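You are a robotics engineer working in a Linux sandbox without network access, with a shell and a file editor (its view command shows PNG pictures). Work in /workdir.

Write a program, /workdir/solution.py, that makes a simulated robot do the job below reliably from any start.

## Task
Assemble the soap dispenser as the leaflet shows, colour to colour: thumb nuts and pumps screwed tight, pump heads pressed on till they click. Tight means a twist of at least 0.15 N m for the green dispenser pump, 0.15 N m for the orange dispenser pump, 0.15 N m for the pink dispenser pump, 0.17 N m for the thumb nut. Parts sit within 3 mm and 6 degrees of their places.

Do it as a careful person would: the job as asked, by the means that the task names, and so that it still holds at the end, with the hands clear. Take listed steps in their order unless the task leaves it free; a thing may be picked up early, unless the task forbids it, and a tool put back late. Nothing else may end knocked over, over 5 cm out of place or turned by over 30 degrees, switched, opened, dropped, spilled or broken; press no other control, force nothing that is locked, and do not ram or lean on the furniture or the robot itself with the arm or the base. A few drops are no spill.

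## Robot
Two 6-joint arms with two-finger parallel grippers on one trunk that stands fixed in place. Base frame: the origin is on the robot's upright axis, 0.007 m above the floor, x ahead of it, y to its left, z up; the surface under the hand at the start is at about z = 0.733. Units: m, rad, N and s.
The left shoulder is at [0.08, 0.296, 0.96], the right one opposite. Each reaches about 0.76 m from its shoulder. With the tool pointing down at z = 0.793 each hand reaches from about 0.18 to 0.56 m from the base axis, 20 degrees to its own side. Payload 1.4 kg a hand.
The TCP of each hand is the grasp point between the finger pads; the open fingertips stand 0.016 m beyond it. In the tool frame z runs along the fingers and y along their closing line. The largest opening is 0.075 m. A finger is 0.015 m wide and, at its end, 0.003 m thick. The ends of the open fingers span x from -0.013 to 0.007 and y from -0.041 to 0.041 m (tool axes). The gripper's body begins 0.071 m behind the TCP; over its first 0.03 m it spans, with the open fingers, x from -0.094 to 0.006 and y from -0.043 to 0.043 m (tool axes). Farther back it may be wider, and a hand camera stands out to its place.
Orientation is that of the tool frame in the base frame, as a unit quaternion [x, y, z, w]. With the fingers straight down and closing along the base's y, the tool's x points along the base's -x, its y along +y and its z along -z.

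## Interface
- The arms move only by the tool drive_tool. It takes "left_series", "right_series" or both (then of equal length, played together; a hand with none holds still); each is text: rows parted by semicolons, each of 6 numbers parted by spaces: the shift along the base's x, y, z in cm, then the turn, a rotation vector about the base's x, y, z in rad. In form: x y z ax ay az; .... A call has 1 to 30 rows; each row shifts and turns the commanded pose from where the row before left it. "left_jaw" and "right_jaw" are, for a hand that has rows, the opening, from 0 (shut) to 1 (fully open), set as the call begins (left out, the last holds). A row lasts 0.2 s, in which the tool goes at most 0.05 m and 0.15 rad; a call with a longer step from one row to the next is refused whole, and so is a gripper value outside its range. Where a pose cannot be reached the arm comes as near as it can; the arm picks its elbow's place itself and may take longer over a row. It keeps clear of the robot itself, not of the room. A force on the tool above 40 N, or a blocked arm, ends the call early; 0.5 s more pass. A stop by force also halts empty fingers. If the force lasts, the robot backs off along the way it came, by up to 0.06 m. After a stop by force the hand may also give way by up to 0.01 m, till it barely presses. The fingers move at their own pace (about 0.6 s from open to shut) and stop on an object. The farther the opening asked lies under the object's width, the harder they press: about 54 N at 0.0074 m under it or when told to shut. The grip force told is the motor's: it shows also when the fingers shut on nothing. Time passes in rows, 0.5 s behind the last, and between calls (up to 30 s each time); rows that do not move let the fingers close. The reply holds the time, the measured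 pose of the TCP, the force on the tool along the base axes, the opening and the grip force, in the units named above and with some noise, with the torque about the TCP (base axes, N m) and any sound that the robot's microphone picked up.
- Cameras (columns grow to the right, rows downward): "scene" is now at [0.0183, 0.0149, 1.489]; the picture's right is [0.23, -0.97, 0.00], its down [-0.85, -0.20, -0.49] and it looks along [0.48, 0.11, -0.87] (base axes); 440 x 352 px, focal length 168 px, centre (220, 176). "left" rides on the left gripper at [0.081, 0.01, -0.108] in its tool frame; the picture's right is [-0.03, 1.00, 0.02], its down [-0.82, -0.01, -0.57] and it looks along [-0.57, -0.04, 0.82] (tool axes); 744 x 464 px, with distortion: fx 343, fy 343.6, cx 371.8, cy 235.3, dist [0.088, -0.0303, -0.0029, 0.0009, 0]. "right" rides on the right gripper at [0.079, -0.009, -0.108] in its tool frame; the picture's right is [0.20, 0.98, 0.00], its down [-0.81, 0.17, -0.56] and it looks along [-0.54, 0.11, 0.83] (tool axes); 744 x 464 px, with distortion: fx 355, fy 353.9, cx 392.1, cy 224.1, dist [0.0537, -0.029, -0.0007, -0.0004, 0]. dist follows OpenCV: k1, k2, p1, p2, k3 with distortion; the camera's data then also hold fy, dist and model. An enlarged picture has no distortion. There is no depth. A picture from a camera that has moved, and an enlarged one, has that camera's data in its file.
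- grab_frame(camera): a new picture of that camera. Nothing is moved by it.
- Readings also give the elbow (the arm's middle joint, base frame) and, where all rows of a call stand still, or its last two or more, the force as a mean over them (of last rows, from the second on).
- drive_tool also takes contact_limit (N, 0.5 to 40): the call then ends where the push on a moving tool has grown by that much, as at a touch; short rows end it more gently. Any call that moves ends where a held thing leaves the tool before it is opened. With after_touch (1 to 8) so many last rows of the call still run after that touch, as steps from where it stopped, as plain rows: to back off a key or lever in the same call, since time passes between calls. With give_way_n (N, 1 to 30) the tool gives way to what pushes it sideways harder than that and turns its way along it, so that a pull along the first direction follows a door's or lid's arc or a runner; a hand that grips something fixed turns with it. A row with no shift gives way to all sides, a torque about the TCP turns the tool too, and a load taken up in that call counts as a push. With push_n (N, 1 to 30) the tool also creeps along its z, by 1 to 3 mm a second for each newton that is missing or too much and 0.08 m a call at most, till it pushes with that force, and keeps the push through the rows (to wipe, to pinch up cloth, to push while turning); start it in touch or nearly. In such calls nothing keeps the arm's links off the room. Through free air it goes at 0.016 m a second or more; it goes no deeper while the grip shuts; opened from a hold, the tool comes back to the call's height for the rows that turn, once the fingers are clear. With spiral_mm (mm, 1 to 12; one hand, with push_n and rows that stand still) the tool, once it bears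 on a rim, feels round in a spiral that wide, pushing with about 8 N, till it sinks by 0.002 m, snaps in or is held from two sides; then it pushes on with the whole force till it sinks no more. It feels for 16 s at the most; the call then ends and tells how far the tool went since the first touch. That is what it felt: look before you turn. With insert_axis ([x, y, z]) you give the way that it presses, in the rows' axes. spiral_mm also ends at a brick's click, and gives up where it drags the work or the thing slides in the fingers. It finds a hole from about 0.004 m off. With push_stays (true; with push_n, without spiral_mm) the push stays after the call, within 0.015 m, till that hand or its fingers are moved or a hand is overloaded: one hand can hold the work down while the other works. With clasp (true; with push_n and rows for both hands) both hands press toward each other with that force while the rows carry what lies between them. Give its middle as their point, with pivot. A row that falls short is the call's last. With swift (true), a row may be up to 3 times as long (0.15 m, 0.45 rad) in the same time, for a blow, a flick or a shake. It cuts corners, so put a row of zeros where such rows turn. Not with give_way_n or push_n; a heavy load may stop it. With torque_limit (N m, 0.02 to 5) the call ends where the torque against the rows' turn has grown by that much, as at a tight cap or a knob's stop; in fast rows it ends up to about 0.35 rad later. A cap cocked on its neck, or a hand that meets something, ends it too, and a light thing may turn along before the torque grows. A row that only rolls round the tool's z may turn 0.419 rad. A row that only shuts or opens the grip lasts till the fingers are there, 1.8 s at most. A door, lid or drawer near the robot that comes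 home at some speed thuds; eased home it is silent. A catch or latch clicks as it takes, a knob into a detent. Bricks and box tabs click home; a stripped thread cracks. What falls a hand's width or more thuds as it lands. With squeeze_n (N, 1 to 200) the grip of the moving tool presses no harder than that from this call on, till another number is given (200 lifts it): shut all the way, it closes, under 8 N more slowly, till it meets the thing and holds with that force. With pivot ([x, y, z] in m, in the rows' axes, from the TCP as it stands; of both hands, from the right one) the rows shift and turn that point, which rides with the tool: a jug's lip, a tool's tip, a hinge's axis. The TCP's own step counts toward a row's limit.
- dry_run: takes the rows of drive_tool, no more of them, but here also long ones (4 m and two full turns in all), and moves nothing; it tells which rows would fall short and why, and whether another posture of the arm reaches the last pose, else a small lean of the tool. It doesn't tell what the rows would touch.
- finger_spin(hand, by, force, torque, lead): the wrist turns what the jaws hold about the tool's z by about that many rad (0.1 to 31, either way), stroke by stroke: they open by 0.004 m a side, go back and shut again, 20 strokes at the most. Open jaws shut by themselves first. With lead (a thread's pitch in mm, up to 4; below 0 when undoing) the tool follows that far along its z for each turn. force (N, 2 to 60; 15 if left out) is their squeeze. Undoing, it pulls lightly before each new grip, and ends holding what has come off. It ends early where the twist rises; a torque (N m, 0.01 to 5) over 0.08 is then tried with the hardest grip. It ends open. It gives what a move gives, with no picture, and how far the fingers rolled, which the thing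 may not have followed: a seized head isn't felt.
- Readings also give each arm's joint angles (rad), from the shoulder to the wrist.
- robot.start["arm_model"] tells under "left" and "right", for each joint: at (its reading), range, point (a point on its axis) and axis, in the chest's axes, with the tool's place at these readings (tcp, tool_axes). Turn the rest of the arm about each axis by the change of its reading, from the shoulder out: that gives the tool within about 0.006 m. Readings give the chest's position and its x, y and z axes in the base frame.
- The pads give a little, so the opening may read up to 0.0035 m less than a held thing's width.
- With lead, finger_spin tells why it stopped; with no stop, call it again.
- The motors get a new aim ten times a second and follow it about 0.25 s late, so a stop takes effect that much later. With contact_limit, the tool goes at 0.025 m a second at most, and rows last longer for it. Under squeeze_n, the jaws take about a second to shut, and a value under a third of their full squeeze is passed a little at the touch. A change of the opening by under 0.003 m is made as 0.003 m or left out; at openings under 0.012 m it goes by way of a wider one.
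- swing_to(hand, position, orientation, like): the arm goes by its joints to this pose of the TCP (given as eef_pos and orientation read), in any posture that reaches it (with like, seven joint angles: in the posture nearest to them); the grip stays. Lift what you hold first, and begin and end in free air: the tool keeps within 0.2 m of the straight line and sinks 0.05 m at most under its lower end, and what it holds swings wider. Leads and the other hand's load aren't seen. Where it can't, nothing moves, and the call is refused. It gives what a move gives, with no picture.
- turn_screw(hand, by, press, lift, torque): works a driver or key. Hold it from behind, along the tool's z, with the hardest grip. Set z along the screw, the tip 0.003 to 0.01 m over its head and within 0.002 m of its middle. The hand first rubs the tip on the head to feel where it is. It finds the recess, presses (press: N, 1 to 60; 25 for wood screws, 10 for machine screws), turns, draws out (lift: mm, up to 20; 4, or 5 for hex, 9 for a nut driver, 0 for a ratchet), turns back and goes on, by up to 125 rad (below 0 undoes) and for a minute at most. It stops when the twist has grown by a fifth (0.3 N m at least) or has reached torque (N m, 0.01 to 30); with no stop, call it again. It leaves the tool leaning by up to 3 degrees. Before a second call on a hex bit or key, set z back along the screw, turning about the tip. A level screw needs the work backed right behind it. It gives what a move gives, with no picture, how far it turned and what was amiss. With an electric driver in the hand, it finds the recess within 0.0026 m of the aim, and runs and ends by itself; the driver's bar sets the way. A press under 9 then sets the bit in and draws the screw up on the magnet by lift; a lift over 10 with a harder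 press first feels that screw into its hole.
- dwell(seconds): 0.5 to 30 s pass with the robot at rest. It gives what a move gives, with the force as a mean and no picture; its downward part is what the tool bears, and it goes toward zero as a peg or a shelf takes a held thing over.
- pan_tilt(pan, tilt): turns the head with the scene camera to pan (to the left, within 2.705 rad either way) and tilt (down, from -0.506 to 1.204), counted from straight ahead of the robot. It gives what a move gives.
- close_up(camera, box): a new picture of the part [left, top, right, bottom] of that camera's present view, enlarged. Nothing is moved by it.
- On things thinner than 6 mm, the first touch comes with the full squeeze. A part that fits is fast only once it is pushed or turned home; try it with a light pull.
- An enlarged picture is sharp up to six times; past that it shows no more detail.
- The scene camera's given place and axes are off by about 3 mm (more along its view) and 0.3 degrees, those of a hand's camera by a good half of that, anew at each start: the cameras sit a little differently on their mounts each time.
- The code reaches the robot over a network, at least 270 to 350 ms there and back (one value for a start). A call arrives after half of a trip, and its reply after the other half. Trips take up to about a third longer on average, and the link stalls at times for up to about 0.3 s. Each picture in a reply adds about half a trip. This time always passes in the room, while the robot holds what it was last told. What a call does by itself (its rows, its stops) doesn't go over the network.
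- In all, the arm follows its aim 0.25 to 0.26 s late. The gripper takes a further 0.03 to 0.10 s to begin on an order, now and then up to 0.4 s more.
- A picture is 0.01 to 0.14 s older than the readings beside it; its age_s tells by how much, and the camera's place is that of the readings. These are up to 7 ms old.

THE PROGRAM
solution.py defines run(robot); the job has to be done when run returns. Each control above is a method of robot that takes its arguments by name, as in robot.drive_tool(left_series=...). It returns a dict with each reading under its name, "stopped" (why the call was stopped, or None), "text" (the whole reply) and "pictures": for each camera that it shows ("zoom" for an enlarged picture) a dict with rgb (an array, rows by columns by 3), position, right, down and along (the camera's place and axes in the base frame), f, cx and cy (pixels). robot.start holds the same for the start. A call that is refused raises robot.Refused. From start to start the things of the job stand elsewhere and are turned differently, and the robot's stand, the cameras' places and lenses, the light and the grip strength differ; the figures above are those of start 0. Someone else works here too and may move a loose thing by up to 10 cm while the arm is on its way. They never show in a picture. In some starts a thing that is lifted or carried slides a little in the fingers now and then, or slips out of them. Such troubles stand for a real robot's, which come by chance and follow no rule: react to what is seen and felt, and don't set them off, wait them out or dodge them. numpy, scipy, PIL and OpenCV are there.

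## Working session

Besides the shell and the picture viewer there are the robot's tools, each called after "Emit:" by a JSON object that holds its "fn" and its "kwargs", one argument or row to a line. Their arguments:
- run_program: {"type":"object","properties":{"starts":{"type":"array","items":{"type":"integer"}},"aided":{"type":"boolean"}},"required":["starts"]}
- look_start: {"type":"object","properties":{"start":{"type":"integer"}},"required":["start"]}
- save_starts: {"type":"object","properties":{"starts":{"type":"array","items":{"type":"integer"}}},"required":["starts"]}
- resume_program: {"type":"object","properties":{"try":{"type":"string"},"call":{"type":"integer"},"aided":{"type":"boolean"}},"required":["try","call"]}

Start 0 reads:
clock: 0.0
left_eef_pos: [0.3432, 0.244, 0.9703]
left_orientation: [-0.002, 1.0, 0.004, 0.003]
left_ft_force: [-0.9, 0.4, -0.1]
left_moment: [-0.02, -0.01, -0.01]
left_opening: 0.075
left_grip_force: 0.0
left_joint angles: [0.175, 0.227, 0.0, 1.611, 1.3, 1.581, 0.178]
left_elbow: [0.1381, 0.2861, 1.217]
right_eef_pos: [0.3215, -0.1042, 0.9714]
right_orientation: [-0.002, 1.0, 0.001, 0.014]
right_ft_force: [1.1, 0.9, 0.6]
right_moment: [-0.01, 0.01, -0.03]
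right_opening: 0.075
right_grip_force: 0.0
right_joint angles: [0.576, 0.326, 0.0, 1.473, 1.318, 1.585, 0.572]
right_elbow: [0.148, -0.243, 1.2102]
chest position: [0.0, -0.0, 0.9601]
chest axes: [[1.0, 0.0004, 0.0], [-0.0004, 1.0, 0.0], [0.0, 0.0, 1.0]]
head pan, tilt: [0.229, 1.056]
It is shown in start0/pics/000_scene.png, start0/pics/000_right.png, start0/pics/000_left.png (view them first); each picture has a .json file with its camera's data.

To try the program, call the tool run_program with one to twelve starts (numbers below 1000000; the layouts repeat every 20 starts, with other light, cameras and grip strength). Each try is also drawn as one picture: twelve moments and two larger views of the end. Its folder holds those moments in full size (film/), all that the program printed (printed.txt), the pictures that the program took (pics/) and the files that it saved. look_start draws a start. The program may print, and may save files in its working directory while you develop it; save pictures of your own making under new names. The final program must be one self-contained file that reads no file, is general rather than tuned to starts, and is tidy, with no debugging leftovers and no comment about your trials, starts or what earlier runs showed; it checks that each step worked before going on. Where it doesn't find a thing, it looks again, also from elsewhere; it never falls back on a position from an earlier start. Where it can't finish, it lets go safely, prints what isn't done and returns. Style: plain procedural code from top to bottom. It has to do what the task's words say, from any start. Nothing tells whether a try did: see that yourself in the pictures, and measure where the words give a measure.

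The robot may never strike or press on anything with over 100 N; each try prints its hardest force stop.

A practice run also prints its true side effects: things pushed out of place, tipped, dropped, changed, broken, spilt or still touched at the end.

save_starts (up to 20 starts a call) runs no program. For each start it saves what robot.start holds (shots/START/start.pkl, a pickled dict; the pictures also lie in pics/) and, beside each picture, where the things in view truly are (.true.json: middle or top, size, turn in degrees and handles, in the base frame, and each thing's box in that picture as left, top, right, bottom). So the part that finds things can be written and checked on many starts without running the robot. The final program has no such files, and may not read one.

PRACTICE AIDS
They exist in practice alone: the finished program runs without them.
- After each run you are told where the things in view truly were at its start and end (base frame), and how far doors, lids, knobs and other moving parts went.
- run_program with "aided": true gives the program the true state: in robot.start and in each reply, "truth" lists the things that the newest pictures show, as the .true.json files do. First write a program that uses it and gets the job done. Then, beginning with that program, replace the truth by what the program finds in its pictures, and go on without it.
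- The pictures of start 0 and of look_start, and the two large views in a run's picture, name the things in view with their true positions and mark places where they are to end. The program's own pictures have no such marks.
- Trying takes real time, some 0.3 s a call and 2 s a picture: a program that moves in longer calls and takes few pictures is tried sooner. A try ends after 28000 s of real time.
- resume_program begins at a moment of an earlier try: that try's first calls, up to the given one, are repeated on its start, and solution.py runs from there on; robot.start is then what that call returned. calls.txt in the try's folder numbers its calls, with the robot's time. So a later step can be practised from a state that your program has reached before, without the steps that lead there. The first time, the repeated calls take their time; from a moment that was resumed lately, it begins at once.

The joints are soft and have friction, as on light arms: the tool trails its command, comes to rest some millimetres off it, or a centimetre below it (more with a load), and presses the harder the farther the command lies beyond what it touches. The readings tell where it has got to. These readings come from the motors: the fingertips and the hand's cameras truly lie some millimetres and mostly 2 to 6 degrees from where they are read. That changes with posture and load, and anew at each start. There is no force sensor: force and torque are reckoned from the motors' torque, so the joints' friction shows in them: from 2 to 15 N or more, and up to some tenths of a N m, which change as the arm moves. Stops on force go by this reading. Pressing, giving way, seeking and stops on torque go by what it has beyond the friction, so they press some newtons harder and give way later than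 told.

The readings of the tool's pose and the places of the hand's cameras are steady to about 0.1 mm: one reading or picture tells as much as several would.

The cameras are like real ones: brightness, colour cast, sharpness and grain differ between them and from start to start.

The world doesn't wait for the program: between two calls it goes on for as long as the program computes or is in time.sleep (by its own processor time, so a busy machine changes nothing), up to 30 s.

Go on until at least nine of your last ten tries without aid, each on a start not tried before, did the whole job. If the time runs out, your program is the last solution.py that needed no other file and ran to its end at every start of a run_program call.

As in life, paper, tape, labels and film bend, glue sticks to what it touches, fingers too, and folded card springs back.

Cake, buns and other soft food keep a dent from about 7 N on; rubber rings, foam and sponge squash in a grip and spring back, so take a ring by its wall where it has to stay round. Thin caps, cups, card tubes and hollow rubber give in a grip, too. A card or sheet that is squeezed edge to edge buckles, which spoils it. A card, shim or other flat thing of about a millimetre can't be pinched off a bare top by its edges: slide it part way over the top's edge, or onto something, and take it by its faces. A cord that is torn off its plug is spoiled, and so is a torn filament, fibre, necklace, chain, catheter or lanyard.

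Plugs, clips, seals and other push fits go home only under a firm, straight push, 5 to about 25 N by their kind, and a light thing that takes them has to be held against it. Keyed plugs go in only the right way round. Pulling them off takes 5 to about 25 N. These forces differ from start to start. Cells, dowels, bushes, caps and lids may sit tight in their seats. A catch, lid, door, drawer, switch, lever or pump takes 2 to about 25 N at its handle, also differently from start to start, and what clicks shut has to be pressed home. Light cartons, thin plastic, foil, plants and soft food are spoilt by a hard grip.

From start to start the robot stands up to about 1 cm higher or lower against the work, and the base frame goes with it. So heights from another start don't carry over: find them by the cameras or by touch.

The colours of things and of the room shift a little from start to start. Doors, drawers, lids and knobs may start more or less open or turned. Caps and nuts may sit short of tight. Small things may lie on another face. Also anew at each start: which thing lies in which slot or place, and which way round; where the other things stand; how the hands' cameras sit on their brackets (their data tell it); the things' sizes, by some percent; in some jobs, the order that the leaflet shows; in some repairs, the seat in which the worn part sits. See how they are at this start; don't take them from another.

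```bash
cd /workdir; ls -laR . | head -50; cat start0/pics/*.json; nproc; free -g; python3 -c "import cv2, scipy, numpy; print(cv2.__version__, scipy.__version__, numpy.__version__)"; pip list 2>/dev/null
```

```text
.:
total 16
drwxr-xr-x  4 agent agent 4096 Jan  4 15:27 .
drwxr-xr-x 22 root  root  4096 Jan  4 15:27 ..
drwxr-xr-x  2 agent agent 4096 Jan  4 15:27 pics
drwxr-xr-x  3 agent agent 4096 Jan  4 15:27 start0

./pics:
total 8
drwxr-xr-x 2 agent agent 4096 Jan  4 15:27 .
drwxr-xr-x 4 agent agent 4096 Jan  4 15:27 ..

./start0:
total 12
drwxr-xr-x 3 agent agent 4096 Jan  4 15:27 .
drwxr-xr-x 4 agent agent 4096 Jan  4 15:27 ..
drwxr-xr-x 2 agent agent 4096 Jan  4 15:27 pics

./start0/pics:
total 1228
drwxr-xr-x 2 agent agent   4096 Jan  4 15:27 .
drwxr-xr-x 3 agent agent   4096 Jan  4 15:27 ..
-rw-r--r-- 1 agent agent    277 Jan  1  1970 000_left.json
-rw-r--r-- 1 agent agent 452398 Jan  1  1970 000_left.png
-rw-r--r-- 1 agent agent    278 Jan  1  1970 000_right.json
-rw-r--r-- 1 agent agent 478267 Jan  1  1970 000_right.png
-rw-r--r-- 1 agent agent    196 Jan  1  1970 000_scene.json
-rw-r--r-- 1 agent agent 302321 Jan  1  1970 000_scene.png
{"position": [0.2612, 0.252, 1.0781], "right": [0.0241, 0.9996, -0.0143], "down": [0.8214, -0.0117, 0.5702], "along": [0.5699, -0.0254, -0.8214], "f": 343.0, "cx": 371.8, "cy": 235.3, "fy": 343.6, "dist": [0.088, -0.0303, -0.0029, 0.0009, 0], "model": "radial", "age_s": 0.118}{"position": [0.2391, -0.1134, 1.0775], "right": [-0.2024, 0.9793, -0.0047], "down": [0.7985, 0.1677, 0.5782], "along": [0.567, 0.1132, -0.8159], "f": 355.0, "cx": 392.1, "cy": 224.1, "fy": 353.9, "dist": [0.0537, -0.029, -0.0007, -0.0004, 0], "model": "radial", "age_s": 0.104}{"position": [0.0183, 0.0149, 1.489], "right": [0.2265, -0.974, 0.0], "down": [-0.8477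, -0.1971, -0.4925], "along": [0.4797, 0.1116, -0.8703], "f": 167.6, "cx": 220.0, "cy": 176.0, "age_s": 0.109}2
               total        used        free      shared  buff/cache   available
Mem:               3           0           3           0           0           3
Swap:              0           0           0
4.12.0 1.16.1 2.3.5
```

View /workdir/start0/pics/000_scene.png

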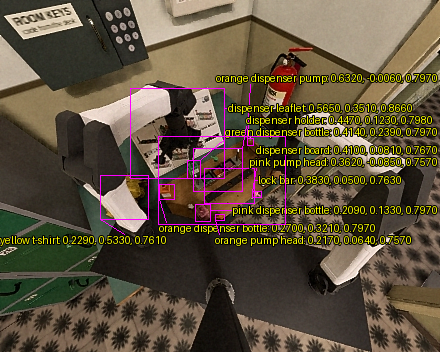

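View /workdir/start0/pics/000_right.png

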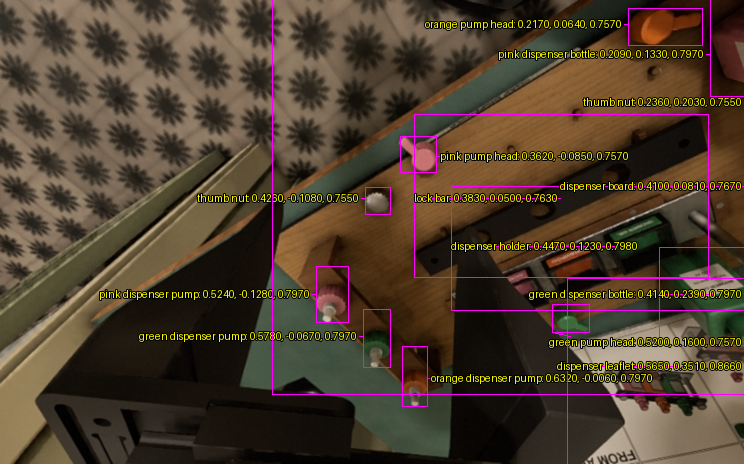

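View /workdir/start0/pics/000_left.png

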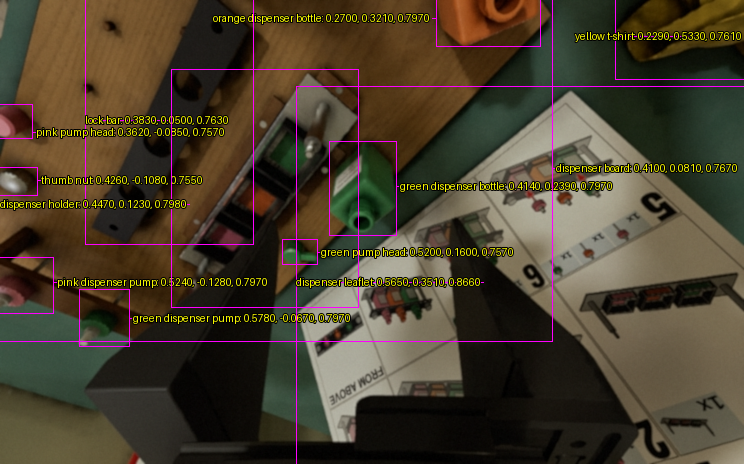

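Emit:
{"fn": "save_starts", "kwargs": {
  "starts": [0,1,2,3,4,5,6,7,8,9,10,11,12,13,14,15,16,17,18,19]
}}

```text
shots/0: start.pkl, pics/000_scene.true.json, pics/000_right.true.json, pics/000_left.true.json
shots/1: start.pkl, pics/000_scene.true.json, pics/000_right.true.json, pics/000_left.true.json
shots/2: start.pkl, pics/000_scene.true.json, pics/000_right.true.json, pics/000_left.true.json
shots/3: start.pkl, pics/000_scene.true.json, pics/000_right.true.json, pics/000_left.true.json
shots/4: start.pkl, pics/000_scene.true.json, pics/000_right.true.json, pics/000_left.true.json
shots/5: start.pkl, pics/000_scene.true.json, pics/000_right.true.json, pics/000_left.true.json
shots/6: start.pkl, pics/000_scene.true.json, pics/000_right.true.json, pics/000_left.true.json
shots/7: start.pkl, pics/000_scene.true.json, pics/000_right.true.json, pics/000_left.true.json
shots/8: start.pkl, pics/000_scene.true.json, pics/000_right.true.json, pics/000_left.true.json
shots/9: start.pkl, pics/000_scene.true.json, pics/000_right.true.json, pics/000_left.true.json
shots/10: start.pkl, pics/000_scene.true.json, pics/000_right.true.json, pics/000_left.true.json
shots/11: start.pkl, pics/000_scene.true.json, pics/000_right.true.json, pics/000_left.true.json
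shots/12: start.pkl, pics/000_scene.true.json, pics/000_right.true.json, pics/000_left.true.json
shots/13: start.pkl, pics/000_scene.true.json, pics/000_right.true.json, pics/000_left.true.json
shots/14: start.pkl, pics/000_scene.true.json, pics/000_right.true.json, pics/000_left.true.json
shots/15: start.pkl, pics/000_scene.true.json, pics/000_right.true.json, pics/000_left.true.json
shots/16: start.pkl, pics/000_scene.true.json, pics/000_right.true.json, pics/000_left.true.json
shots/17: start.pkl, pics/000_scene.true.json, pics/000_right.true.json, pics/000_left.true.json
shots/18: start.pkl, pics/000_scene.true.json, pics/000_right.true.json, pics/000_left.true.json
shots/19: start.pkl, pics/000_scene.true.json, pics/000_right.true.json, pics/000_left.true.json
```

Emit:
{"fn": "look_start", "kwargs": {
  "start": 0
}}

```text
clock: 0.0
left_eef_pos: [0.3432, 0.244, 0.9703]
left_orientation: [-0.002, 1.0, 0.004, 0.003]
left_ft_force: [-0.9, 0.4, -0.1]
left_moment: [-0.02, -0.01, -0.01]
left_opening: 0.075
left_grip_force: 0.0
left_joint angles: [0.175, 0.227, 0.0, 1.611, 1.3, 1.581, 0.178]
left_elbow: [0.1381, 0.2861, 1.217]
right_eef_pos: [0.3215, -0.1042, 0.9714]
right_orientation: [-0.002, 1.0, 0.001, 0.014]
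right_ft_force: [1.1, 0.9, 0.6]
right_moment: [-0.01, 0.01, -0.03]
right_opening: 0.075
right_grip_force: 0.0
right_joint angles: [0.576, 0.326, 0.0, 1.473, 1.318, 1.585, 0.572]
right_elbow: [0.148, -0.243, 1.2102]
chest position: [0.0, -0.0, 0.9601]
chest axes: [[1.0, 0.0004, 0.0], [-0.0004, 1.0, 0.0], [0.0, 0.0, 1.0]]
head pan, tilt: [0.229, 1.056]
pictures: runs/002_start0/pics/000_scene.png, runs/002_start0/pics/000_right.png, runs/002_start0/pics/000_left.png
```

```bash
cd /workdir; ls -R shots/0 runs; for c in scene right left; do python3 - <<E
import json
d=json.load(open('shots/0/pics/000_$c.true.json'))
print(type(d))
if isinstance(d,dict):
    for k,v in d.items():
        if isinstance(v,list):
            print(k)
            for x in v: print('  ',x)
        else: print(k,v)
else:
    for x in d: print(x)
E
done
python3 - <<E
import pickle
s=pickle.load(open('shots/0/start.pkl','rb'))
for k,v in s.items():
    if k=='pictures':
        for c,p in v.items(): print(c,{a:(b if a!='rgb' else b.shape) for a,b in p.items()})
    else: print(k,repr(v))
E
```

```text
runs:
002_start0

runs/002_start0:
pics

runs/002_start0/pics:
000_left.json
000_left.png
000_right.json
000_right.png
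000_scene.json
000_scene.png

shots/0:
pics
start.pkl

shots/0/pics:
000_left.json
000_left.png
000_left.true.json
000_right.json
000_right.png
000_right.true.json
000_scene.json
000_scene.png
000_scene.true.json
<class 'dict'>
time_s 0.0
things
   {'name': 'green dispenser bottle', 'centre': [0.414, 0.239, 0.797], 'size': [0.047, 0.039, 0.102], 'yaw': -46.0, 'tilt': 0, 'foot_top_z': [0.746, 0.848], 'box': [187, 160, 200, 178]}
   {'name': 'orange dispenser bottle', 'centre': [0.27, 0.321, 0.797], 'size': [0.047, 0.039, 0.102], 'yaw': 109.0, 'tilt': 0, 'foot_top_z': [0.746, 0.848], 'box': [159, 184, 174, 199]}
   {'name': 'pink dispenser bottle', 'centre': [0.209, 0.133, 0.797], 'size': [0.047, 0.039, 0.102], 'yaw': 55.0, 'tilt': 0, 'foot_top_z': [0.746, 0.848], 'box': [195, 204, 210, 221]}
   {'name': 'lock bar', 'centre': [0.383, 0.05, 0.763], 'size': [0.275, 0.035, 0.008], 'yaw': 139.0, 'tilt': 0, 'foot_top_z': [0.759, 0.767], 'box': [204, 168, 254, 203]}
   {'name': 'green dispenser pump', 'centre': [0.578, -0.067, 0.797], 'size': [0.031, 0.031, 0.081], 'yaw': 50.0, 'tilt': 0, 'foot_top_z': [0.757, 0.837]}
   {'name': 'green pump head', 'centre': [0.52, 0.16, 0.757], 'size': [0.022, 0.04, 0.021], 'yaw': 173.0, 'tilt': 0, 'foot_top_z': [0.746, 0.768]}
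   {'name': 'orange dispenser pump', 'centre': [0.632, -0.006, 0.797], 'size': [0.031, 0.031, 0.081], 'yaw': -49.0, 'tilt': 0, 'foot_top_z': [0.757, 0.837], 'box': [247, 138, 253, 145]}
   {'name': 'orange pump head', 'centre': [0.217, 0.064, 0.757], 'size': [0.022, 0.04, 0.021], 'yaw': -154.0, 'tilt': 0, 'foot_top_z': [0.746, 0.768], 'box': [215, 214, 224, 220]}
   {'name': 'pink dispenser pump', 'centre': [0.524, -0.128, 0.797], 'size': [0.031, 0.031, 0.081], 'yaw': 37.0, 'tilt': 0, 'foot_top_z': [0.757, 0.837]}
   {'name': 'pink pump head', 'centre': [0.362, -0.085, 0.757], 'size': [0.022, 0.04, 0.021], 'yaw': -27.0, 'tilt': 0, 'foot_top_z': [0.746, 0.768], 'box': [252, 191, 261, 197]}
   {'name': 'thumb nut', 'centre': [0.236, 0.203, 0.755], 'size': [0.024, 0.024, 0.016], 'yaw': -117.0, 'tilt': 0, 'foot_top_z': [0.746, 0.763]}
   {'name': 'thumb nut', 'centre': [0.426, -0.108, 0.755], 'size': [0.024, 0.024, 0.016], 'yaw': -128.0, 'tilt': 0, 'foot_top_z': [0.746, 0.763]}
   {'name': 'dispenser holder', 'centre': [0.447, 0.123, 0.798], 'size': [0.275, 0.057, 0.104], 'yaw': -41.0, 'tilt': 0, 'foot_top_z': [0.746, 0.85], 'box': [193, 148, 242, 191]}
   {'name': 'dispenser leaflet', 'centre': [0.565, 0.351, 0.866], 'size': [0.42, 0.193, 0.265], 'yaw': -44.0, 'tilt': 0, 'foot_top_z': [0.733, 0.998], 'box': [130, 88, 224, 178]}
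   {'name': 'dispenser board', 'centre': [0.41, 0.081, 0.767], 'size': [0.591, 0.306, 0.068], 'yaw': -41.0, 'tilt': 0, 'foot_top_z': [0.733, 0.801], 'box': [158, 136, 285, 224]}
   {'name': 'yellow t-shirt', 'centre': [0.229, 0.533, 0.761], 'corners': [[0.302, 0.448, 0.744], [0.342, 0.588, 0.74], [0.157, 0.602, 0.771], [0.11, 0.516, 0.746]], 'top_z': 0.806, 'own_corners': [[0.174, 0.497, 0.735], [0.258, 0.461, 0.735], [0.299, 0.466, 0.734], [0.138, 0.554, 0.734]], 'lies_open': 0.2, 'neck': [0.311, 0.594, 0.735], 'box': [100, 175, 148, 219]}
<class 'dict'>
time_s 0.0
things
   {'name': 'green dispenser bottle', 'centre': [0.414, 0.239, 0.797], 'size': [0.047, 0.039, 0.102], 'yaw': -46.0, 'tilt': 0, 'foot_top_z': [0.746, 0.848], 'box': [659, 247, 768, 345]}
   {'name': 'orange dispenser bottle', 'centre': [0.27, 0.321, 0.797], 'size': [0.047, 0.039, 0.102], 'yaw': 109.0, 'tilt': 0, 'foot_top_z': [0.746, 0.848]}
   {'name': 'pink dispenser bottle', 'centre': [0.209, 0.133, 0.797], 'size': [0.047, 0.039, 0.102], 'yaw': 55.0, 'tilt': 0, 'foot_top_z': [0.746, 0.848], 'box': [710, -5, 791, 96]}
   {'name': 'lock bar', 'centre': [0.383, 0.05, 0.763], 'size': [0.275, 0.035, 0.008], 'yaw': 139.0, 'tilt': 0, 'foot_top_z': [0.759, 0.767], 'box': [414, 114, 708, 277]}
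   {'name': 'green dispenser pump', 'centre': [0.578, -0.067, 0.797], 'size': [0.031, 0.031, 0.081], 'yaw': 50.0, 'tilt': 0, 'foot_top_z': [0.757, 0.837], 'box': [363, 309, 390, 367]}
   {'name': 'green pump head', 'centre': [0.52, 0.16, 0.757], 'size': [0.022, 0.04, 0.021], 'yaw': 173.0, 'tilt': 0, 'foot_top_z': [0.746, 0.768], 'box': [552, 304, 589, 332]}
   {'name': 'orange dispenser pump', 'centre': [0.632, -0.006, 0.797], 'size': [0.031, 0.031, 0.081], 'yaw': -49.0, 'tilt': 0, 'foot_top_z': [0.757, 0.837], 'box': [402, 346, 427, 406]}
   {'name': 'orange pump head', 'centre': [0.217, 0.064, 0.757], 'size': [0.022, 0.04, 0.021], 'yaw': -154.0, 'tilt': 0, 'foot_top_z': [0.746, 0.768], 'box': [628, 8, 702, 45]}
   {'name': 'pink dispenser pump', 'centre': [0.524, -0.128, 0.797], 'size': [0.031, 0.031, 0.081], 'yaw': 37.0, 'tilt': 0, 'foot_top_z': [0.757, 0.837], 'box': [316, 266, 348, 322]}
   {'name': 'pink pump head', 'centre': [0.362, -0.085, 0.757], 'size': [0.022, 0.04, 0.021], 'yaw': -27.0, 'tilt': 0, 'foot_top_z': [0.746, 0.768], 'box': [400, 136, 436, 172]}
   {'name': 'thumb nut', 'centre': [0.236, 0.203, 0.755], 'size': [0.024, 0.024, 0.016], 'yaw': -117.0, 'tilt': 0, 'foot_top_z': [0.746, 0.763], 'box': [773, 92, 791, 116]}
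   {'name': 'thumb nut', 'centre': [0.426, -0.108, 0.755], 'size': [0.024, 0.024, 0.016], 'yaw': -128.0, 'tilt': 0, 'foot_top_z': [0.746, 0.763], 'box': [365, 187, 390, 214]}
   {'name': 'dispenser holder', 'centre': [0.447, 0.123, 0.798], 'size': [0.275, 0.057, 0.104], 'yaw': -41.0, 'tilt': 0, 'foot_top_z': [0.746, 0.85], 'box': [451, 186, 782, 310]}
   {'name': 'dispenser leaflet', 'centre': [0.565, 0.351, 0.866], 'size': [0.42, 0.193, 0.265], 'yaw': -44.0, 'tilt': 0, 'foot_top_z': [0.733, 0.998], 'box': [567, 278, 792, 472]}
   {'name': 'dispenser board', 'centre': [0.41, 0.081, 0.767], 'size': [0.591, 0.306, 0.068], 'yaw': -41.0, 'tilt': 0, 'foot_top_z': [0.733, 0.801], 'box': [272, -24, 790, 394]}
   {'name': 'yellow t-shirt', 'centre': [0.229, 0.533, 0.761], 'corners': [[0.302, 0.448, 0.744], [0.342, 0.588, 0.74], [0.157, 0.602, 0.771], [0.11, 0.516, 0.746]], 'top_z': 0.806, 'own_corners': [[0.174, 0.497, 0.735], [0.258, 0.461, 0.735], [0.299, 0.466, 0.734], [0.138, 0.554, 0.734]], 'lies_open': 0.2, 'neck': [0.311, 0.594, 0.735]}
<class 'dict'>
time_s 0.0
things
   {'name': 'green dispenser bottle', 'centre': [0.414, 0.239, 0.797], 'size': [0.047, 0.039, 0.102], 'yaw': -46.0, 'tilt': 0, 'foot_top_z': [0.746, 0.848], 'box': [329, 141, 396, 235]}
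   {'name': 'orange dispenser bottle', 'centre': [0.27, 0.321, 0.797], 'size': [0.047, 0.039, 0.102], 'yaw': 109.0, 'tilt': 0, 'foot_top_z': [0.746, 0.848], 'box': [436, -4, 540, 46]}
   {'name': 'pink dispenser bottle', 'centre': [0.209, 0.133, 0.797], 'size': [0.047, 0.039, 0.102], 'yaw': 55.0, 'tilt': 0, 'foot_top_z': [0.746, 0.848]}
   {'name': 'lock bar', 'centre': [0.383, 0.05, 0.763], 'size': [0.275, 0.035, 0.008], 'yaw': 139.0, 'tilt': 0, 'foot_top_z': [0.759, 0.767], 'box': [85, -7, 253, 244]}
   {'name': 'green dispenser pump', 'centre': [0.578, -0.067, 0.797], 'size': [0.031, 0.031, 0.081], 'yaw': 50.0, 'tilt': 0, 'foot_top_z': [0.757, 0.837], 'box': [79, 289, 129, 346]}
   {'name': 'green pump head', 'centre': [0.52, 0.16, 0.757], 'size': [0.022, 0.04, 0.021], 'yaw': 173.0, 'tilt': 0, 'foot_top_z': [0.746, 0.768], 'box': [282, 239, 317, 264]}
   {'name': 'orange dispenser pump', 'centre': [0.632, -0.006, 0.797], 'size': [0.031, 0.031, 0.081], 'yaw': -49.0, 'tilt': 0, 'foot_top_z': [0.757, 0.837]}
   {'name': 'orange pump head', 'centre': [0.217, 0.064, 0.757], 'size': [0.022, 0.04, 0.021], 'yaw': -154.0, 'tilt': 0, 'foot_top_z': [0.746, 0.768]}
   {'name': 'pink dispenser pump', 'centre': [0.524, -0.128, 0.797], 'size': [0.031, 0.031, 0.081], 'yaw': 37.0, 'tilt': 0, 'foot_top_z': [0.757, 0.837], 'box': [-15, 257, 53, 313]}
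   {'name': 'pink pump head', 'centre': [0.362, -0.085, 0.757], 'size': [0.022, 0.04, 0.021], 'yaw': -27.0, 'tilt': 0, 'foot_top_z': [0.746, 0.768], 'box': [-16, 104, 32, 138]}
   {'name': 'thumb nut', 'centre': [0.236, 0.203, 0.755], 'size': [0.024, 0.024, 0.016], 'yaw': -117.0, 'tilt': 0, 'foot_top_z': [0.746, 0.763]}
   {'name': 'thumb nut', 'centre': [0.426, -0.108, 0.755], 'size': [0.024, 0.024, 0.016], 'yaw': -128.0, 'tilt': 0, 'foot_top_z': [0.746, 0.763], 'box': [-3, 167, 37, 195]}
   {'name': 'dispenser holder', 'centre': [0.447, 0.123, 0.798], 'size': [0.275, 0.057, 0.104], 'yaw': -41.0, 'tilt': 0, 'foot_top_z': [0.746, 0.85], 'box': [171, 69, 358, 307]}
   {'name': 'dispenser leaflet', 'centre': [0.565, 0.351, 0.866], 'size': [0.42, 0.193, 0.265], 'yaw': -44.0, 'tilt': 0, 'foot_top_z': [0.733, 0.998], 'box': [296, 86, 762, 475]}
   {'name': 'dispenser board', 'centre': [0.41, 0.081, 0.767], 'size': [0.591, 0.306, 0.068], 'yaw': -41.0, 'tilt': 0, 'foot_top_z': [0.733, 0.801], 'box': [-17, -8, 552, 341]}
   {'name': 'yellow t-shirt', 'centre': [0.229, 0.533, 0.761], 'corners': [[0.302, 0.448, 0.744], [0.342, 0.588, 0.74], [0.157, 0.602, 0.771], [0.11, 0.516, 0.746]], 'top_z': 0.806, 'own_corners': [[0.174, 0.497, 0.735], [0.258, 0.461, 0.735], [0.299, 0.466, 0.734], [0.138, 0.554, 0.734]], 'lies_open': 0.2, 'neck': [0.311, 0.594, 0.735], 'box': [615, -9, 763, 79]}
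stopped None
text 'clock: 0.0\nleft_eef_pos: [0.3432, 0.244, 0.9703]\nleft_orientation: [-0.002, 1.0, 0.004, 0.003]\nleft_ft_force: [-0.9, 0.4, -0.1]\nleft_moment: [-0.02, -0.01, -0.01]\nleft_opening: 0.075\nleft_grip_force: 0.0\nleft_joint angles: [0.175, 0.227, 0.0, 1.611, 1.3, 1.581, 0.178]\nleft_elbow: [0.1381, 0.2861, 1.217]\nright_eef_pos: [0.3215, -0.1042, 0.9714]\nright_orientation: [-0.002, 1.0, 0.001, 0.014]\nright_ft_force: [1.1, 0.9, 0.6]\nright_moment: [-0.01, 0.01, -0.03]\nright_opening: 0.075\nright_grip_force: 0.0\nright_joint angles: [0.576, 0.326, 0.0, 1.473, 1.318, 1.585, 0.572]\nright_elbow: [0.148, -0.243, 1.2102]\nchest position: [0.0, -0.0, 0.9601]\nchest axes: [[1.0, 0.0004, 0.0], [-0.0004, 1.0, 0.0], [0.0, 0.0, 1.0]]\nhead pan, tilt: [0.229, 1.056]'
clock 0.0
left_eef_pos [0.3432, 0.244, 0.9703]
left_orientation [-0.002, 1.0, 0.004, 0.003]
left_ft_force [-0.9, 0.4, -0.1]
left_moment [-0.02, -0.01, -0.01]
left_opening 0.075
left_grip_force 0.0
left_joint angles [0.175, 0.227, 0.0, 1.611, 1.3, 1.581, 0.178]
left_elbow [0.1381, 0.2861, 1.217]
right_eef_pos [0.3215, -0.1042, 0.9714]
right_orientation [-0.002, 1.0, 0.001, 0.014]
right_ft_force [1.1, 0.9, 0.6]
right_moment [-0.01, 0.01, -0.03]
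right_opening 0.075
right_grip_force 0.0
right_joint angles [0.576, 0.326, 0.0, 1.473, 1.318, 1.585, 0.572]
right_elbow [0.148, -0.243, 1.2102]
chest position [0.0, -0.0, 0.9601]
chest axes [[1.0, 0.0004, 0.0], [-0.0004, 1.0, 0.0], [0.0, 0.0, 1.0]]
head pan, tilt [0.229, 1.056]
scene {'position': array([0.0183, 0.0149, 1.489 ]), 'right': array([ 0.2265, -0.974 ,  0.    ]), 'down': array([-0.8477, -0.1971, -0.4925]), 'along': array([ 0.4797,  0.1116, -0.8703]), 'f': 167.6, 'cx': 220.0, 'cy': 176.0, 'age_s': 0.109, 'rgb': (352, 440, 3)}
right {'position': array([ 0.2391, -0.1134,  1.0775]), 'right': array([-0.2024,  0.9793, -0.0047]), 'down': array([0.7985, 0.1677, 0.5782]), 'along': array([ 0.567 ,  0.1132, -0.8159]), 'f': 355.0, 'cx': 392.1, 'cy': 224.1, 'fy': 353.9, 'dist': array([ 0.0537, -0.029 , -0.0007, -0.0004,  0.    ]), 'model': 'radial', 'age_s': 0.104, 'rgb': (464, 744, 3)}
left {'position': array([0.2612, 0.252 , 1.0781]), 'right': array([ 0.0241,  0.9996, -0.0143]), 'down': array([ 0.8214, -0.0117,  0.5702]), 'along': array([ 0.5699, -0.0254, -0.8214]), 'f': 343.0, 'cx': 371.8, 'cy': 235.3, 'fy': 343.6, 'dist': array([ 0.088 , -0.0303, -0.0029,  0.0009,  0.    ]), 'model': 'radial', 'age_s': 0.118, 'rgb': (464, 744, 3)}
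arm_model {'left': {'at': [0.17541, 0.22602, 0.00017, 1.61059, 1.30079, 1.58109, 0.1782], 'range': [[-2.58309, 3.01942], [-1.53589, 2.05949], [0.0, 0.0], [0.03491, 3.05433], [-1.53589, 1.53589], [0.03491, 3.10669], [-2.05949, 2.05949]], 'point': [[0.06, 0.3, -0.0409], [0.0797, 0.2965, 0.0], [0.0797, 0.2965, 0.0], [0.138, 0.2862, 0.2573], [0.3862, 0.2422, 0.2508], [0.4254, 0.2352, 0.177], [0.3868, 0.2425, 0.1415]], 'axis': [[0.0, 0.0, -1.0], [0.1745, 0.9847, 0.0], [0.0, 0.0, 0.0], [0.1745, 0.9847, 0.0], [0.1745, 0.9847, 0.0], [0.9847, -0.1745, 0.0041], [-0.0058, -0.0093, 0.9999]], 'slides': [False, False, False, False, False, False, False], 'tcp': [0.3435, 0.2436, 0.0103], 'tool_axes': [[-1.0, -0.0029, -0.0058], [-0.0029, 1.0, 0.0093], [0.0058, 0.0093, -0.9999]]}, 'right': {'at': [0.57631, 0.32638, 0.0, 1.47341, 1.31755, 1.58389, 0.57282], 'range': [[-2.58309, 3.01942], [-1.53589, 2.05949], [0.0, 0.0], [0.03491, 3.05433], [-1.53589, 1.53589], [0.03491, 3.10669], [-2.05949, 2.05949]], 'point': [[0.06, -0.3, -0.0409], [0.0768, -0.2891, 0.0], [0.0768, -0.2891, 0.0], [0.1477, -0.2429, 0.2501], [0.3592, -0.1055, 0.2529], [0.3938, -0.083, 0.1799], [0.3617, -0.1044, 0.1436]], 'axis': [[0.0, 0.0, 1.0], [-0.545, 0.8384, 0.0], [0.0, 0.0, 0.0], [-0.545, 0.8384, 0.0], [-0.545, 0.8384, 0.0], [-0.8382, -0.5448, -0.0242], [0.0275, 0.0022, -0.9996]], 'slides': [False, False, False, False, False, False, False], 'tcp': [0.3213, -0.1043, 0.0114], 'tool_axes': [[-0.9996, -0.0033, -0.0275], [-0.0034, 1.0, 0.0021], [0.0275, 0.0022, -0.9996]]}}
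```

```bash
cd /workdir; python3 - <<E
import json, numpy as np, pickle
for s in range(20):
    d=json.load(open(f'shots/{s}/pics/000_scene.true.json'))['things']
    st=pickle.load(open(f'shots/{s}/start.pkl','rb'))
    b=[t for t in d if t['name']=='dispenser board'][0]
    a=np.radians(b['yaw']); R=np.array([[np.cos(a),np.sin(a)],[-np.sin(a),np.cos(a)]])
    print('==',s,'board',b['centre'],b['size'],b['yaw'],b['foot_top_z'], 'L',st['left_eef_pos'],'R',st['right_eef_pos'],st['head pan, tilt'])
    for t in d:
        if t is b: continue
        p=R@(np.array(t['centre'][:2])-b['centre'][:2])
        if s<5 or t['name'] in('dispenser holder',) or not any(k in t['name'] for k in ['dispenser','pump','nut','lock bar']):
            print('   %-26s'%t['name'],t['centre'],np.round(p,3),t.get('size'),None if 'yaw' not in t else (t['yaw']-b['yaw']+180)%360-180,t.get('tilt'),t.get('foot_top_z'))
E
python3 - <<E
from PIL import Image
W=Image.new('RGB',(440*4,352*5))
for s in range(20):
    W.paste(Image.open(f'/workdir/shots/{s}/pics/000_scene.png'),(440*(s%4),352*(s//4)))
W.save('/workdir/pics/all_scene.png')
E
```

```text
== 0 board [0.41, 0.081, 0.767] [0.591, 0.306, 0.068] -41.0 [0.733, 0.801] L [0.3432, 0.244, 0.9703] R [0.3215, -0.1042, 0.9714] [0.229, 1.056]
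   green dispenser bottle     [0.414, 0.239, 0.797] [-0.101  0.122] [0.047, 0.039, 0.102] -5.0 0 [0.746, 0.848]
   orange dispenser bottle    [0.27, 0.321, 0.797] [-0.263  0.089] [0.047, 0.039, 0.102] 150.0 0 [0.746, 0.848]
   pink dispenser bottle      [0.209, 0.133, 0.797] [-0.186 -0.093] [0.047, 0.039, 0.102] 96.0 0 [0.746, 0.848]
   lock bar                   [0.383, 0.05, 0.763] [-0.    -0.041] [0.275, 0.035, 0.008] -180.0 0 [0.759, 0.767]
   green dispenser pump       [0.578, -0.067, 0.797] [ 0.224 -0.001] [0.031, 0.031, 0.081] 91.0 0 [0.757, 0.837]
   green pump head            [0.52, 0.16, 0.757] [0.031 0.132] [0.022, 0.04, 0.021] -146.0 0 [0.746, 0.768]
   orange dispenser pump      [0.632, -0.006, 0.797] [0.225 0.08 ] [0.031, 0.031, 0.081] -8.0 0 [0.757, 0.837]
   orange pump head           [0.217, 0.064, 0.757] [-0.135 -0.139] [0.022, 0.04, 0.021] -113.0 0 [0.746, 0.768]
   pink dispenser pump        [0.524, -0.128, 0.797] [ 0.223 -0.083] [0.031, 0.031, 0.081] 78.0 0 [0.757, 0.837]
   pink pump head             [0.362, -0.085, 0.757] [ 0.073 -0.157] [0.022, 0.04, 0.021] 14.0 0 [0.746, 0.768]
   thumb nut                  [0.236, 0.203, 0.755] [-0.211 -0.022] [0.024, 0.024, 0.016] -76.0 0 [0.746, 0.763]
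   thumb nut                  [0.426, -0.108, 0.755] [ 0.136 -0.132] [0.024, 0.024, 0.016] -87.0 0 [0.746, 0.763]
   dispenser holder           [0.447, 0.123, 0.798] [0.    0.056] [0.275, 0.057, 0.104] 0.0 0 [0.746, 0.85]
   dispenser leaflet          [0.565, 0.351, 0.866] [-0.06   0.305] [0.42, 0.193, 0.265] -3.0 0 [0.733, 0.998]
   yellow t-shirt             [0.229, 0.533, 0.761] [-0.433  0.222] None None None None
== 1 board [0.474, -0.066, 0.779] [0.561, 0.29, 0.065] -44.0 [0.747, 0.811] L [0.2622, 0.083, 1.0226] R [0.3069, -0.3033, 1.0208] [0.014, 1.08]
   green dispenser bottle     [0.384, 0.16, 0.807] [-0.222  0.1  ] [0.044, 0.037, 0.097] -135.0 0 [0.759, 0.856]
   orange dispenser bottle    [0.38, -0.148, 0.807] [-0.011 -0.124] [0.044, 0.037, 0.097] -42.0 0 [0.759, 0.856]
   pink dispenser bottle      [0.19, 0.138, 0.769] [-0.346 -0.051] [0.044, 0.037, 0.097] -9.0 90 [0.747, 0.791]
   lock bar                   [0.46, -0.091, 0.775] [ 0.007 -0.028] [0.261, 0.033, 0.008] -171.0 0 [0.771, 0.779]
   green dispenser pump       [0.626, -0.215, 0.807] [ 0.213 -0.002] [0.029, 0.029, 0.076] -145.0 0 [0.769, 0.845]
   green pump head            [0.432, -0.23, 0.769] [ 0.084 -0.147] [0.021, 0.038, 0.02] 41.0 0 [0.759, 0.779]
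   orange dispenser pump      [0.68, -0.16, 0.807] [0.213 0.075] [0.029, 0.029, 0.076] -113.0 0 [0.769, 0.845]
   orange pump head           [0.559, 0.016, 0.769] [0.004 0.118] [0.021, 0.038, 0.02] -90.0 0 [0.759, 0.779]
   pink dispenser pump        [0.572, -0.27, 0.807] [ 0.212 -0.079] [0.029, 0.029, 0.076] 161.0 0 [0.769, 0.845]
   pink pump head             [0.283, -0.049, 0.769] [-0.149 -0.12 ] [0.021, 0.038, 0.02] 160.0 0 [0.759, 0.779]
   thumb nut                  [0.328, 0.108, 0.767] [-0.226  0.024] [0.023, 0.023, 0.015] 126.0 0 [0.759, 0.775]
   thumb nut                  [0.564, -0.326, 0.767] [ 0.245 -0.125] [0.023, 0.023, 0.015] 149.0 0 [0.759, 0.775]
   dispenser holder           [0.511, -0.028, 0.808] [0.    0.053] [0.261, 0.054, 0.099] 0.0 0 [0.759, 0.858]
   yellow t-shirt             [0.317, 0.394, 0.774] [-0.432  0.222] None None None None
== 2 board [0.448, -0.016, 0.784] [0.592, 0.306, 0.068] -52.0 [0.749, 0.818] L [0.3011, 0.1497, 0.9869] R [0.2903, -0.1655, 0.9867] [0.066, 1.031]
   green dispenser bottle     [0.397, 0.272, 0.814] [-0.258  0.137] [0.047, 0.039, 0.102] 139.0 0 [0.763, 0.865]
   orange dispenser bottle    [0.334, 0.14, 0.814] [-0.193  0.006] [0.047, 0.039, 0.102] 131.0 0 [0.763, 0.865]
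   pink dispenser bottle      [0.394, 0.181, 0.814] [-0.188  0.079] [0.047, 0.039, 0.102] -156.0 0 [0.763, 0.865]
   lock bar                   [0.416, -0.041, 0.779] [-0.    -0.041] [0.276, 0.035, 0.008] -180.0 0 [0.775, 0.783]
   green dispenser pump       [0.651, -0.143, 0.813] [0.225 0.082] [0.031, 0.031, 0.081] -121.0 0 [0.773, 0.854]
   green pump head            [0.263, 0.18, 0.773] [-0.268 -0.025] [0.022, 0.04, 0.021] -19.0 0 [0.763, 0.784]
   orange dispenser pump      [0.522, -0.243, 0.813] [ 0.224 -0.081] [0.031, 0.031, 0.081] -42.0 0 [0.773, 0.854]
   orange pump head           [0.328, -0.014, 0.773] [-0.075 -0.093] [0.022, 0.04, 0.021] 49.0 0 [0.763, 0.784]
   pink dispenser pump        [0.586, -0.193, 0.813] [ 0.224 -0.   ] [0.031, 0.031, 0.081] -116.0 0 [0.773, 0.854]
   pink pump head             [0.302, -0.073, 0.773] [-0.045 -0.15 ] [0.022, 0.04, 0.021] 75.0 0 [0.763, 0.784]
   thumb nut                  [0.579, 0.087, 0.761] [-0.001  0.167] [0.024, 0.024, 0.016] 1.0 90 [0.746, 0.776]
   thumb nut                  [0.419, -0.181, 0.771] [ 0.112 -0.124] [0.024, 0.024, 0.016] -160.0 0 [0.763, 0.779]
   dispenser holder           [0.492, 0.019, 0.815] [-0.     0.056] [0.276, 0.057, 0.104] 0.0 0 [0.763, 0.867]
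   yellow t-shirt             [0.354, 0.462, 0.777] [-0.435  0.22 ] None None None None
   dispenser leaflet          [0.711, 0.159, 0.882] [0.024 0.315] [0.42, 0.193, 0.265] -5.0 0 [0.749, 1.015]
== 3 board [0.478, 0.094, 0.778] [0.579, 0.3, 0.067] -48.0 [0.744, 0.811] L [0.3259, 0.2266, 0.9808] R [0.2911, -0.4141, 0.9781] [0.248, 1.047]
   green dispenser bottle     [0.278, 0.14, 0.807] [-0.168 -0.118] [0.046, 0.038, 0.1] -2.0 0 [0.757, 0.857]
   orange dispenser bottle    [0.358, 0.333, 0.807] [-0.258  0.071] [0.046, 0.038, 0.1] 87.0 0 [0.757, 0.857]
   pink dispenser bottle      [0.332, 0.091, 0.807] [-0.095 -0.111] [0.046, 0.038, 0.1] 72.0 0 [0.757, 0.857]
   lock bar                   [0.447, 0.052, 0.773] [ 0.01  -0.051] [0.27, 0.034, 0.008] 171.0 0 [0.769, 0.777]
   green dispenser pump       [0.625, -0.069, 0.807] [0.219 0.   ] [0.03, 0.03, 0.079] -55.0 0 [0.767, 0.846]
   green pump head            [0.424, 0.284, 0.768] [-0.177  0.087] [0.022, 0.039, 0.021] -58.0 0 [0.757, 0.778]
   orange dispenser pump      [0.684, -0.016, 0.807] [0.22  0.079] [0.03, 0.03, 0.079] 33.0 0 [0.767, 0.846]
   orange pump head           [0.425, -0.061, 0.768] [ 0.08  -0.143] [0.022, 0.039, 0.021] 118.0 0 [0.757, 0.778]
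   pink dispenser pump        [0.565, -0.123, 0.807] [ 0.219 -0.081] [0.03, 0.03, 0.079] -175.0 0 [0.767, 0.846]
   pink pump head             [0.498, 0.249, 0.768] [-0.102  0.119] [0.022, 0.039, 0.021] 164.0 0 [0.757, 0.778]
   thumb nut                  [0.332, 0.048, 0.765] [-0.064 -0.139] [0.024, 0.024, 0.016] 68.0 0 [0.757, 0.773]
   thumb nut                  [0.642, 0.091, 0.765] [0.112 0.12 ] [0.024, 0.024, 0.016] 89.0 0 [0.757, 0.773]
   dispenser holder           [0.519, 0.131, 0.808] [-0.     0.055] [0.27, 0.056, 0.102] 0.0 0 [0.757, 0.859]
   yellow t-shirt             [0.352, 0.564, 0.772] [-0.434  0.221] None None None None
== 4 board [0.531, -0.027, 0.78] [0.565, 0.292, 0.065] -44.0 [0.747, 0.813] L [0.2518, 0.1053, 1.0258] R [0.2943, -0.1461, 0.9841] [0.086, 1.011]
   green dispenser bottle     [0.304, 0.094, 0.809] [-0.247 -0.071] [0.045, 0.037, 0.097] 8.0 0 [0.76, 0.857]
   orange dispenser bottle    [0.512, 0.27, 0.766] [-0.22  0.2 ] [0.045, 0.037, 0.097] 2.0 90 [0.748, 0.784]
   pink dispenser bottle      [0.328, -0.02, 0.809] [-0.151 -0.136] [0.045, 0.037, 0.097] -165.0 0 [0.76, 0.857]
   lock bar                   [0.504, -0.055, 0.776] [ 0.    -0.039] [0.263, 0.033, 0.008] -180.0 0 [0.772, 0.78]
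   green dispenser pump       [0.631, -0.231, 0.808] [ 0.214 -0.077] [0.029, 0.029, 0.077] -58.0 0 [0.77, 0.847]
   green pump head            [0.413, -0.093, 0.77] [-0.039 -0.129] [0.021, 0.038, 0.02] -81.0 0 [0.76, 0.781]
   orange dispenser pump      [0.685, -0.175, 0.808] [0.214 0.001] [0.029, 0.029, 0.077] 111.0 0 [0.77, 0.847]
   orange pump head           [0.373, 0.077, 0.77] [-0.186 -0.035] [0.021, 0.038, 0.02] -20.0 0 [0.76, 0.781]
   pink dispenser pump        [0.739, -0.119, 0.808] [0.214 0.078] [0.029, 0.029, 0.077] -21.0 0 [0.77, 0.847]
   pink pump head             [0.355, 0.141, 0.77] [-0.243 -0.001] [0.021, 0.038, 0.02] -162.0 0 [0.76, 0.781]
   thumb nut                  [0.379, -0.05, 0.768] [-0.093 -0.122] [0.023, 0.023, 0.016] 126.0 0 [0.76, 0.776]
   thumb nut                  [0.549, -0.228, 0.768] [ 0.153 -0.132] [0.023, 0.023, 0.016] -81.0 0 [0.76, 0.776]
   dispenser holder           [0.568, 0.012, 0.81] [-0.     0.054] [0.263, 0.055, 0.099] 0.0 0 [0.76, 0.859]
   yellow t-shirt             [0.371, 0.433, 0.775] [-0.435  0.22 ] None None None None
== 5 board [0.446, 0.077, 0.771] [0.577, 0.298, 0.067] -49.0 [0.737, 0.804] L [0.3328, 0.2121, 0.9742] R [0.3063, -0.2971, 0.9744] [0.143, 1.037]
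   dispenser holder           [0.487, 0.113, 0.801] [-0.     0.055] [0.269, 0.056, 0.101] 0.0 0 [0.75, 0.852]
   yellow t-shirt             [0.325, 0.548, 0.765] [-0.435  0.218] None None None None
== 6 board [0.452, 0.05, 0.774] [0.592, 0.306, 0.068] -48.0 [0.74, 0.808] L [0.2975, 0.1547, 0.9772] R [0.2858, -0.4289, 0.9738] [0.045, 1.077]
   dispenser holder           [0.493, 0.088, 0.805] [-0.001  0.056] [0.276, 0.057, 0.104] 0.0 0 [0.753, 0.857]
   yellow t-shirt             [0.327, 0.521, 0.767] [-0.434  0.222] None None None None
== 7 board [0.491, 0.007, 0.767] [0.592, 0.306, 0.068] -44.0 [0.733, 0.802] L [0.3016, 0.1496, 0.9952] R [0.265, -0.457, 1.0031] [-0.01, 1.045]
   dispenser holder           [0.531, 0.047, 0.799] [0.001 0.057] [0.276, 0.057, 0.104] 0.0 0 [0.746, 0.851]
   yellow t-shirt             [0.334, 0.468, 0.761] [-0.433  0.223] None None None None
== 8 board [0.458, 0.061, 0.781] [0.583, 0.302, 0.067] -41.0 [0.747, 0.814] L [0.3277, 0.2714, 1.0302] R [0.2927, -0.4148, 0.9822] [0.251, 1.04]
   dispenser holder           [0.495, 0.103, 0.811] [0.    0.056] [0.272, 0.056, 0.103] 0.0 0 [0.76, 0.863]
   yellow t-shirt             [0.277, 0.513, 0.775] [-0.433  0.222] None None None None
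== 9 board [0.518, 0.072, 0.767] [0.577, 0.298, 0.067] -39.0 [0.734, 0.8] L [0.3298, 0.2245, 0.9709] R [0.2561, -0.1, 1.0178] [0.222, 1.016]
   dispenser holder           [0.553, 0.115, 0.797] [0.    0.055] [0.268, 0.056, 0.101] 0.0 0 [0.747, 0.848]
   yellow t-shirt             [0.319, 0.517, 0.762] [-0.435  0.221] None None None None
== 10 board [0.425, -0.02, 0.776] [0.554, 0.287, 0.064] -49.0 [0.744, 0.808] L [0.3064, 0.1338, 0.9804] R [0.2996, -0.1501, 0.979] [0.044, 1.084]
   dispenser holder           [0.465, 0.014, 0.805] [0.001 0.052] [0.258, 0.054, 0.097] 0.0 0 [0.756, 0.854]
   yellow t-shirt             [0.304, 0.451, 0.772] [-0.435  0.218] None None None None
== 11 board [0.5, 0.013, 0.779] [0.592, 0.306, 0.068] -40.0 [0.745, 0.813] L [0.3017, 0.14, 0.9832] R [0.2726, -0.4482, 1.0057] [0.269, 1.105]
   dispenser holder           [0.537, 0.056, 0.81] [0.001 0.057] [0.276, 0.057, 0.104] 0.0 0 [0.758, 0.862]
   yellow t-shirt             [0.312, 0.462, 0.773] [-0.433  0.223] None None None None
== 12 board [0.457, 0.134, 0.78] [0.592, 0.306, 0.068] -39.0 [0.746, 0.814] L [0.3247, 0.3399, 0.9838] R [0.3061, -0.2988, 0.9825] [0.134, 1.056]
   dispenser holder           [0.493, 0.178, 0.811] [0.    0.057] [0.276, 0.057, 0.104] 0.0 0 [0.759, 0.863]
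   yellow t-shirt             [0.26, 0.579, 0.774] [-0.433  0.222] None None None None
== 13 board [0.473, 0.04, 0.776] [0.592, 0.306, 0.068] -40.0 [0.742, 0.811] L [0.3039, 0.1322, 0.9795] R [0.2593, -0.0813, 1.0215] [0.157, 1.063]
   dispenser holder           [0.509, 0.083, 0.808] [-0.     0.056] [0.276, 0.057, 0.104] 0.0 0 [0.756, 0.86]
   yellow t-shirt             [0.281, 0.487, 0.77] [-0.434  0.219] None None None None
== 14 board [0.445, 0.048, 0.78] [0.547, 0.283, 0.063] -52.0 [0.748, 0.811] L [0.3068, 0.2407, 1.0253] R [0.2912, -0.4095, 0.981] [0.182, 0.911]
   dispenser holder           [0.486, 0.08, 0.808] [0.    0.052] [0.254, 0.053, 0.096] 0.0 0 [0.76, 0.856]
   yellow t-shirt             [0.35, 0.525, 0.776] [-0.434  0.219] None None None None
== 15 board [0.49, 0.127, 0.771] [0.564, 0.292, 0.065] -47.0 [0.739, 0.804] L [0.3347, 0.216, 0.9747] R [0.2665, -0.0517, 0.9756] [0.353, 1.037]
   dispenser holder           [0.529, 0.163, 0.801] [0.    0.053] [0.263, 0.054, 0.099] 0.0 0 [0.751, 0.851]
   yellow t-shirt             [0.358, 0.596, 0.767] [-0.433  0.223] None None None None
== 16 board [0.489, 0.079, 0.779] [0.556, 0.288, 0.064] -50.0 [0.747, 0.811] L [0.327, 0.2253, 0.9827] R [0.2984, -0.4027, 1.003] [0.264, 0.867]
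   dispenser holder           [0.529, 0.113, 0.808] [-0.     0.052] [0.259, 0.054, 0.098] 0.0 0 [0.759, 0.857]
   yellow t-shirt             [0.377, 0.552, 0.775] [-0.434  0.218] None None None None
== 17 board [0.455, 0.079, 0.773] [0.555, 0.287, 0.064] -44.0 [0.741, 0.805] L [0.2721, 0.1914, 1.0277] R [0.2948, -0.4084, 0.9755] [0.466, 1.175]
   dispenser holder           [0.491, 0.117, 0.803] [-0.001  0.052] [0.259, 0.054, 0.098] 0.0 0 [0.754, 0.851]
   yellow t-shirt             [0.292, 0.537, 0.769] [-0.435  0.216] None None None None
== 18 board [0.527, -0.09, 0.763] [0.537, 0.278, 0.062] -52.0 [0.732, 0.794] L [0.3164, 0.1021, 0.9686] R [0.3208, -0.23, 0.9675] [-0.07, 1.021]
   yellow t-shirt             [0.429, 0.387, 0.76] [-0.436  0.216] None None None None
   dispenser holder           [0.566, -0.058, 0.792] [-0.001  0.05 ] [0.25, 0.052, 0.095] 0.0 0 [0.744, 0.839]
== 19 board [0.391, 0.005, 0.775] [0.551, 0.285, 0.064] -46.0 [0.743, 0.807] L [0.3596, 0.2203, 0.9793] R [0.3151, -0.1077, 0.98] [0.079, 1.089]
   dispenser holder           [0.429, 0.042, 0.804] [-0.     0.053] [0.257, 0.053, 0.097] 0.0 0 [0.756, 0.853]
   yellow t-shirt             [0.247, 0.47, 0.771] [-0.435  0.219] None None None None
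```

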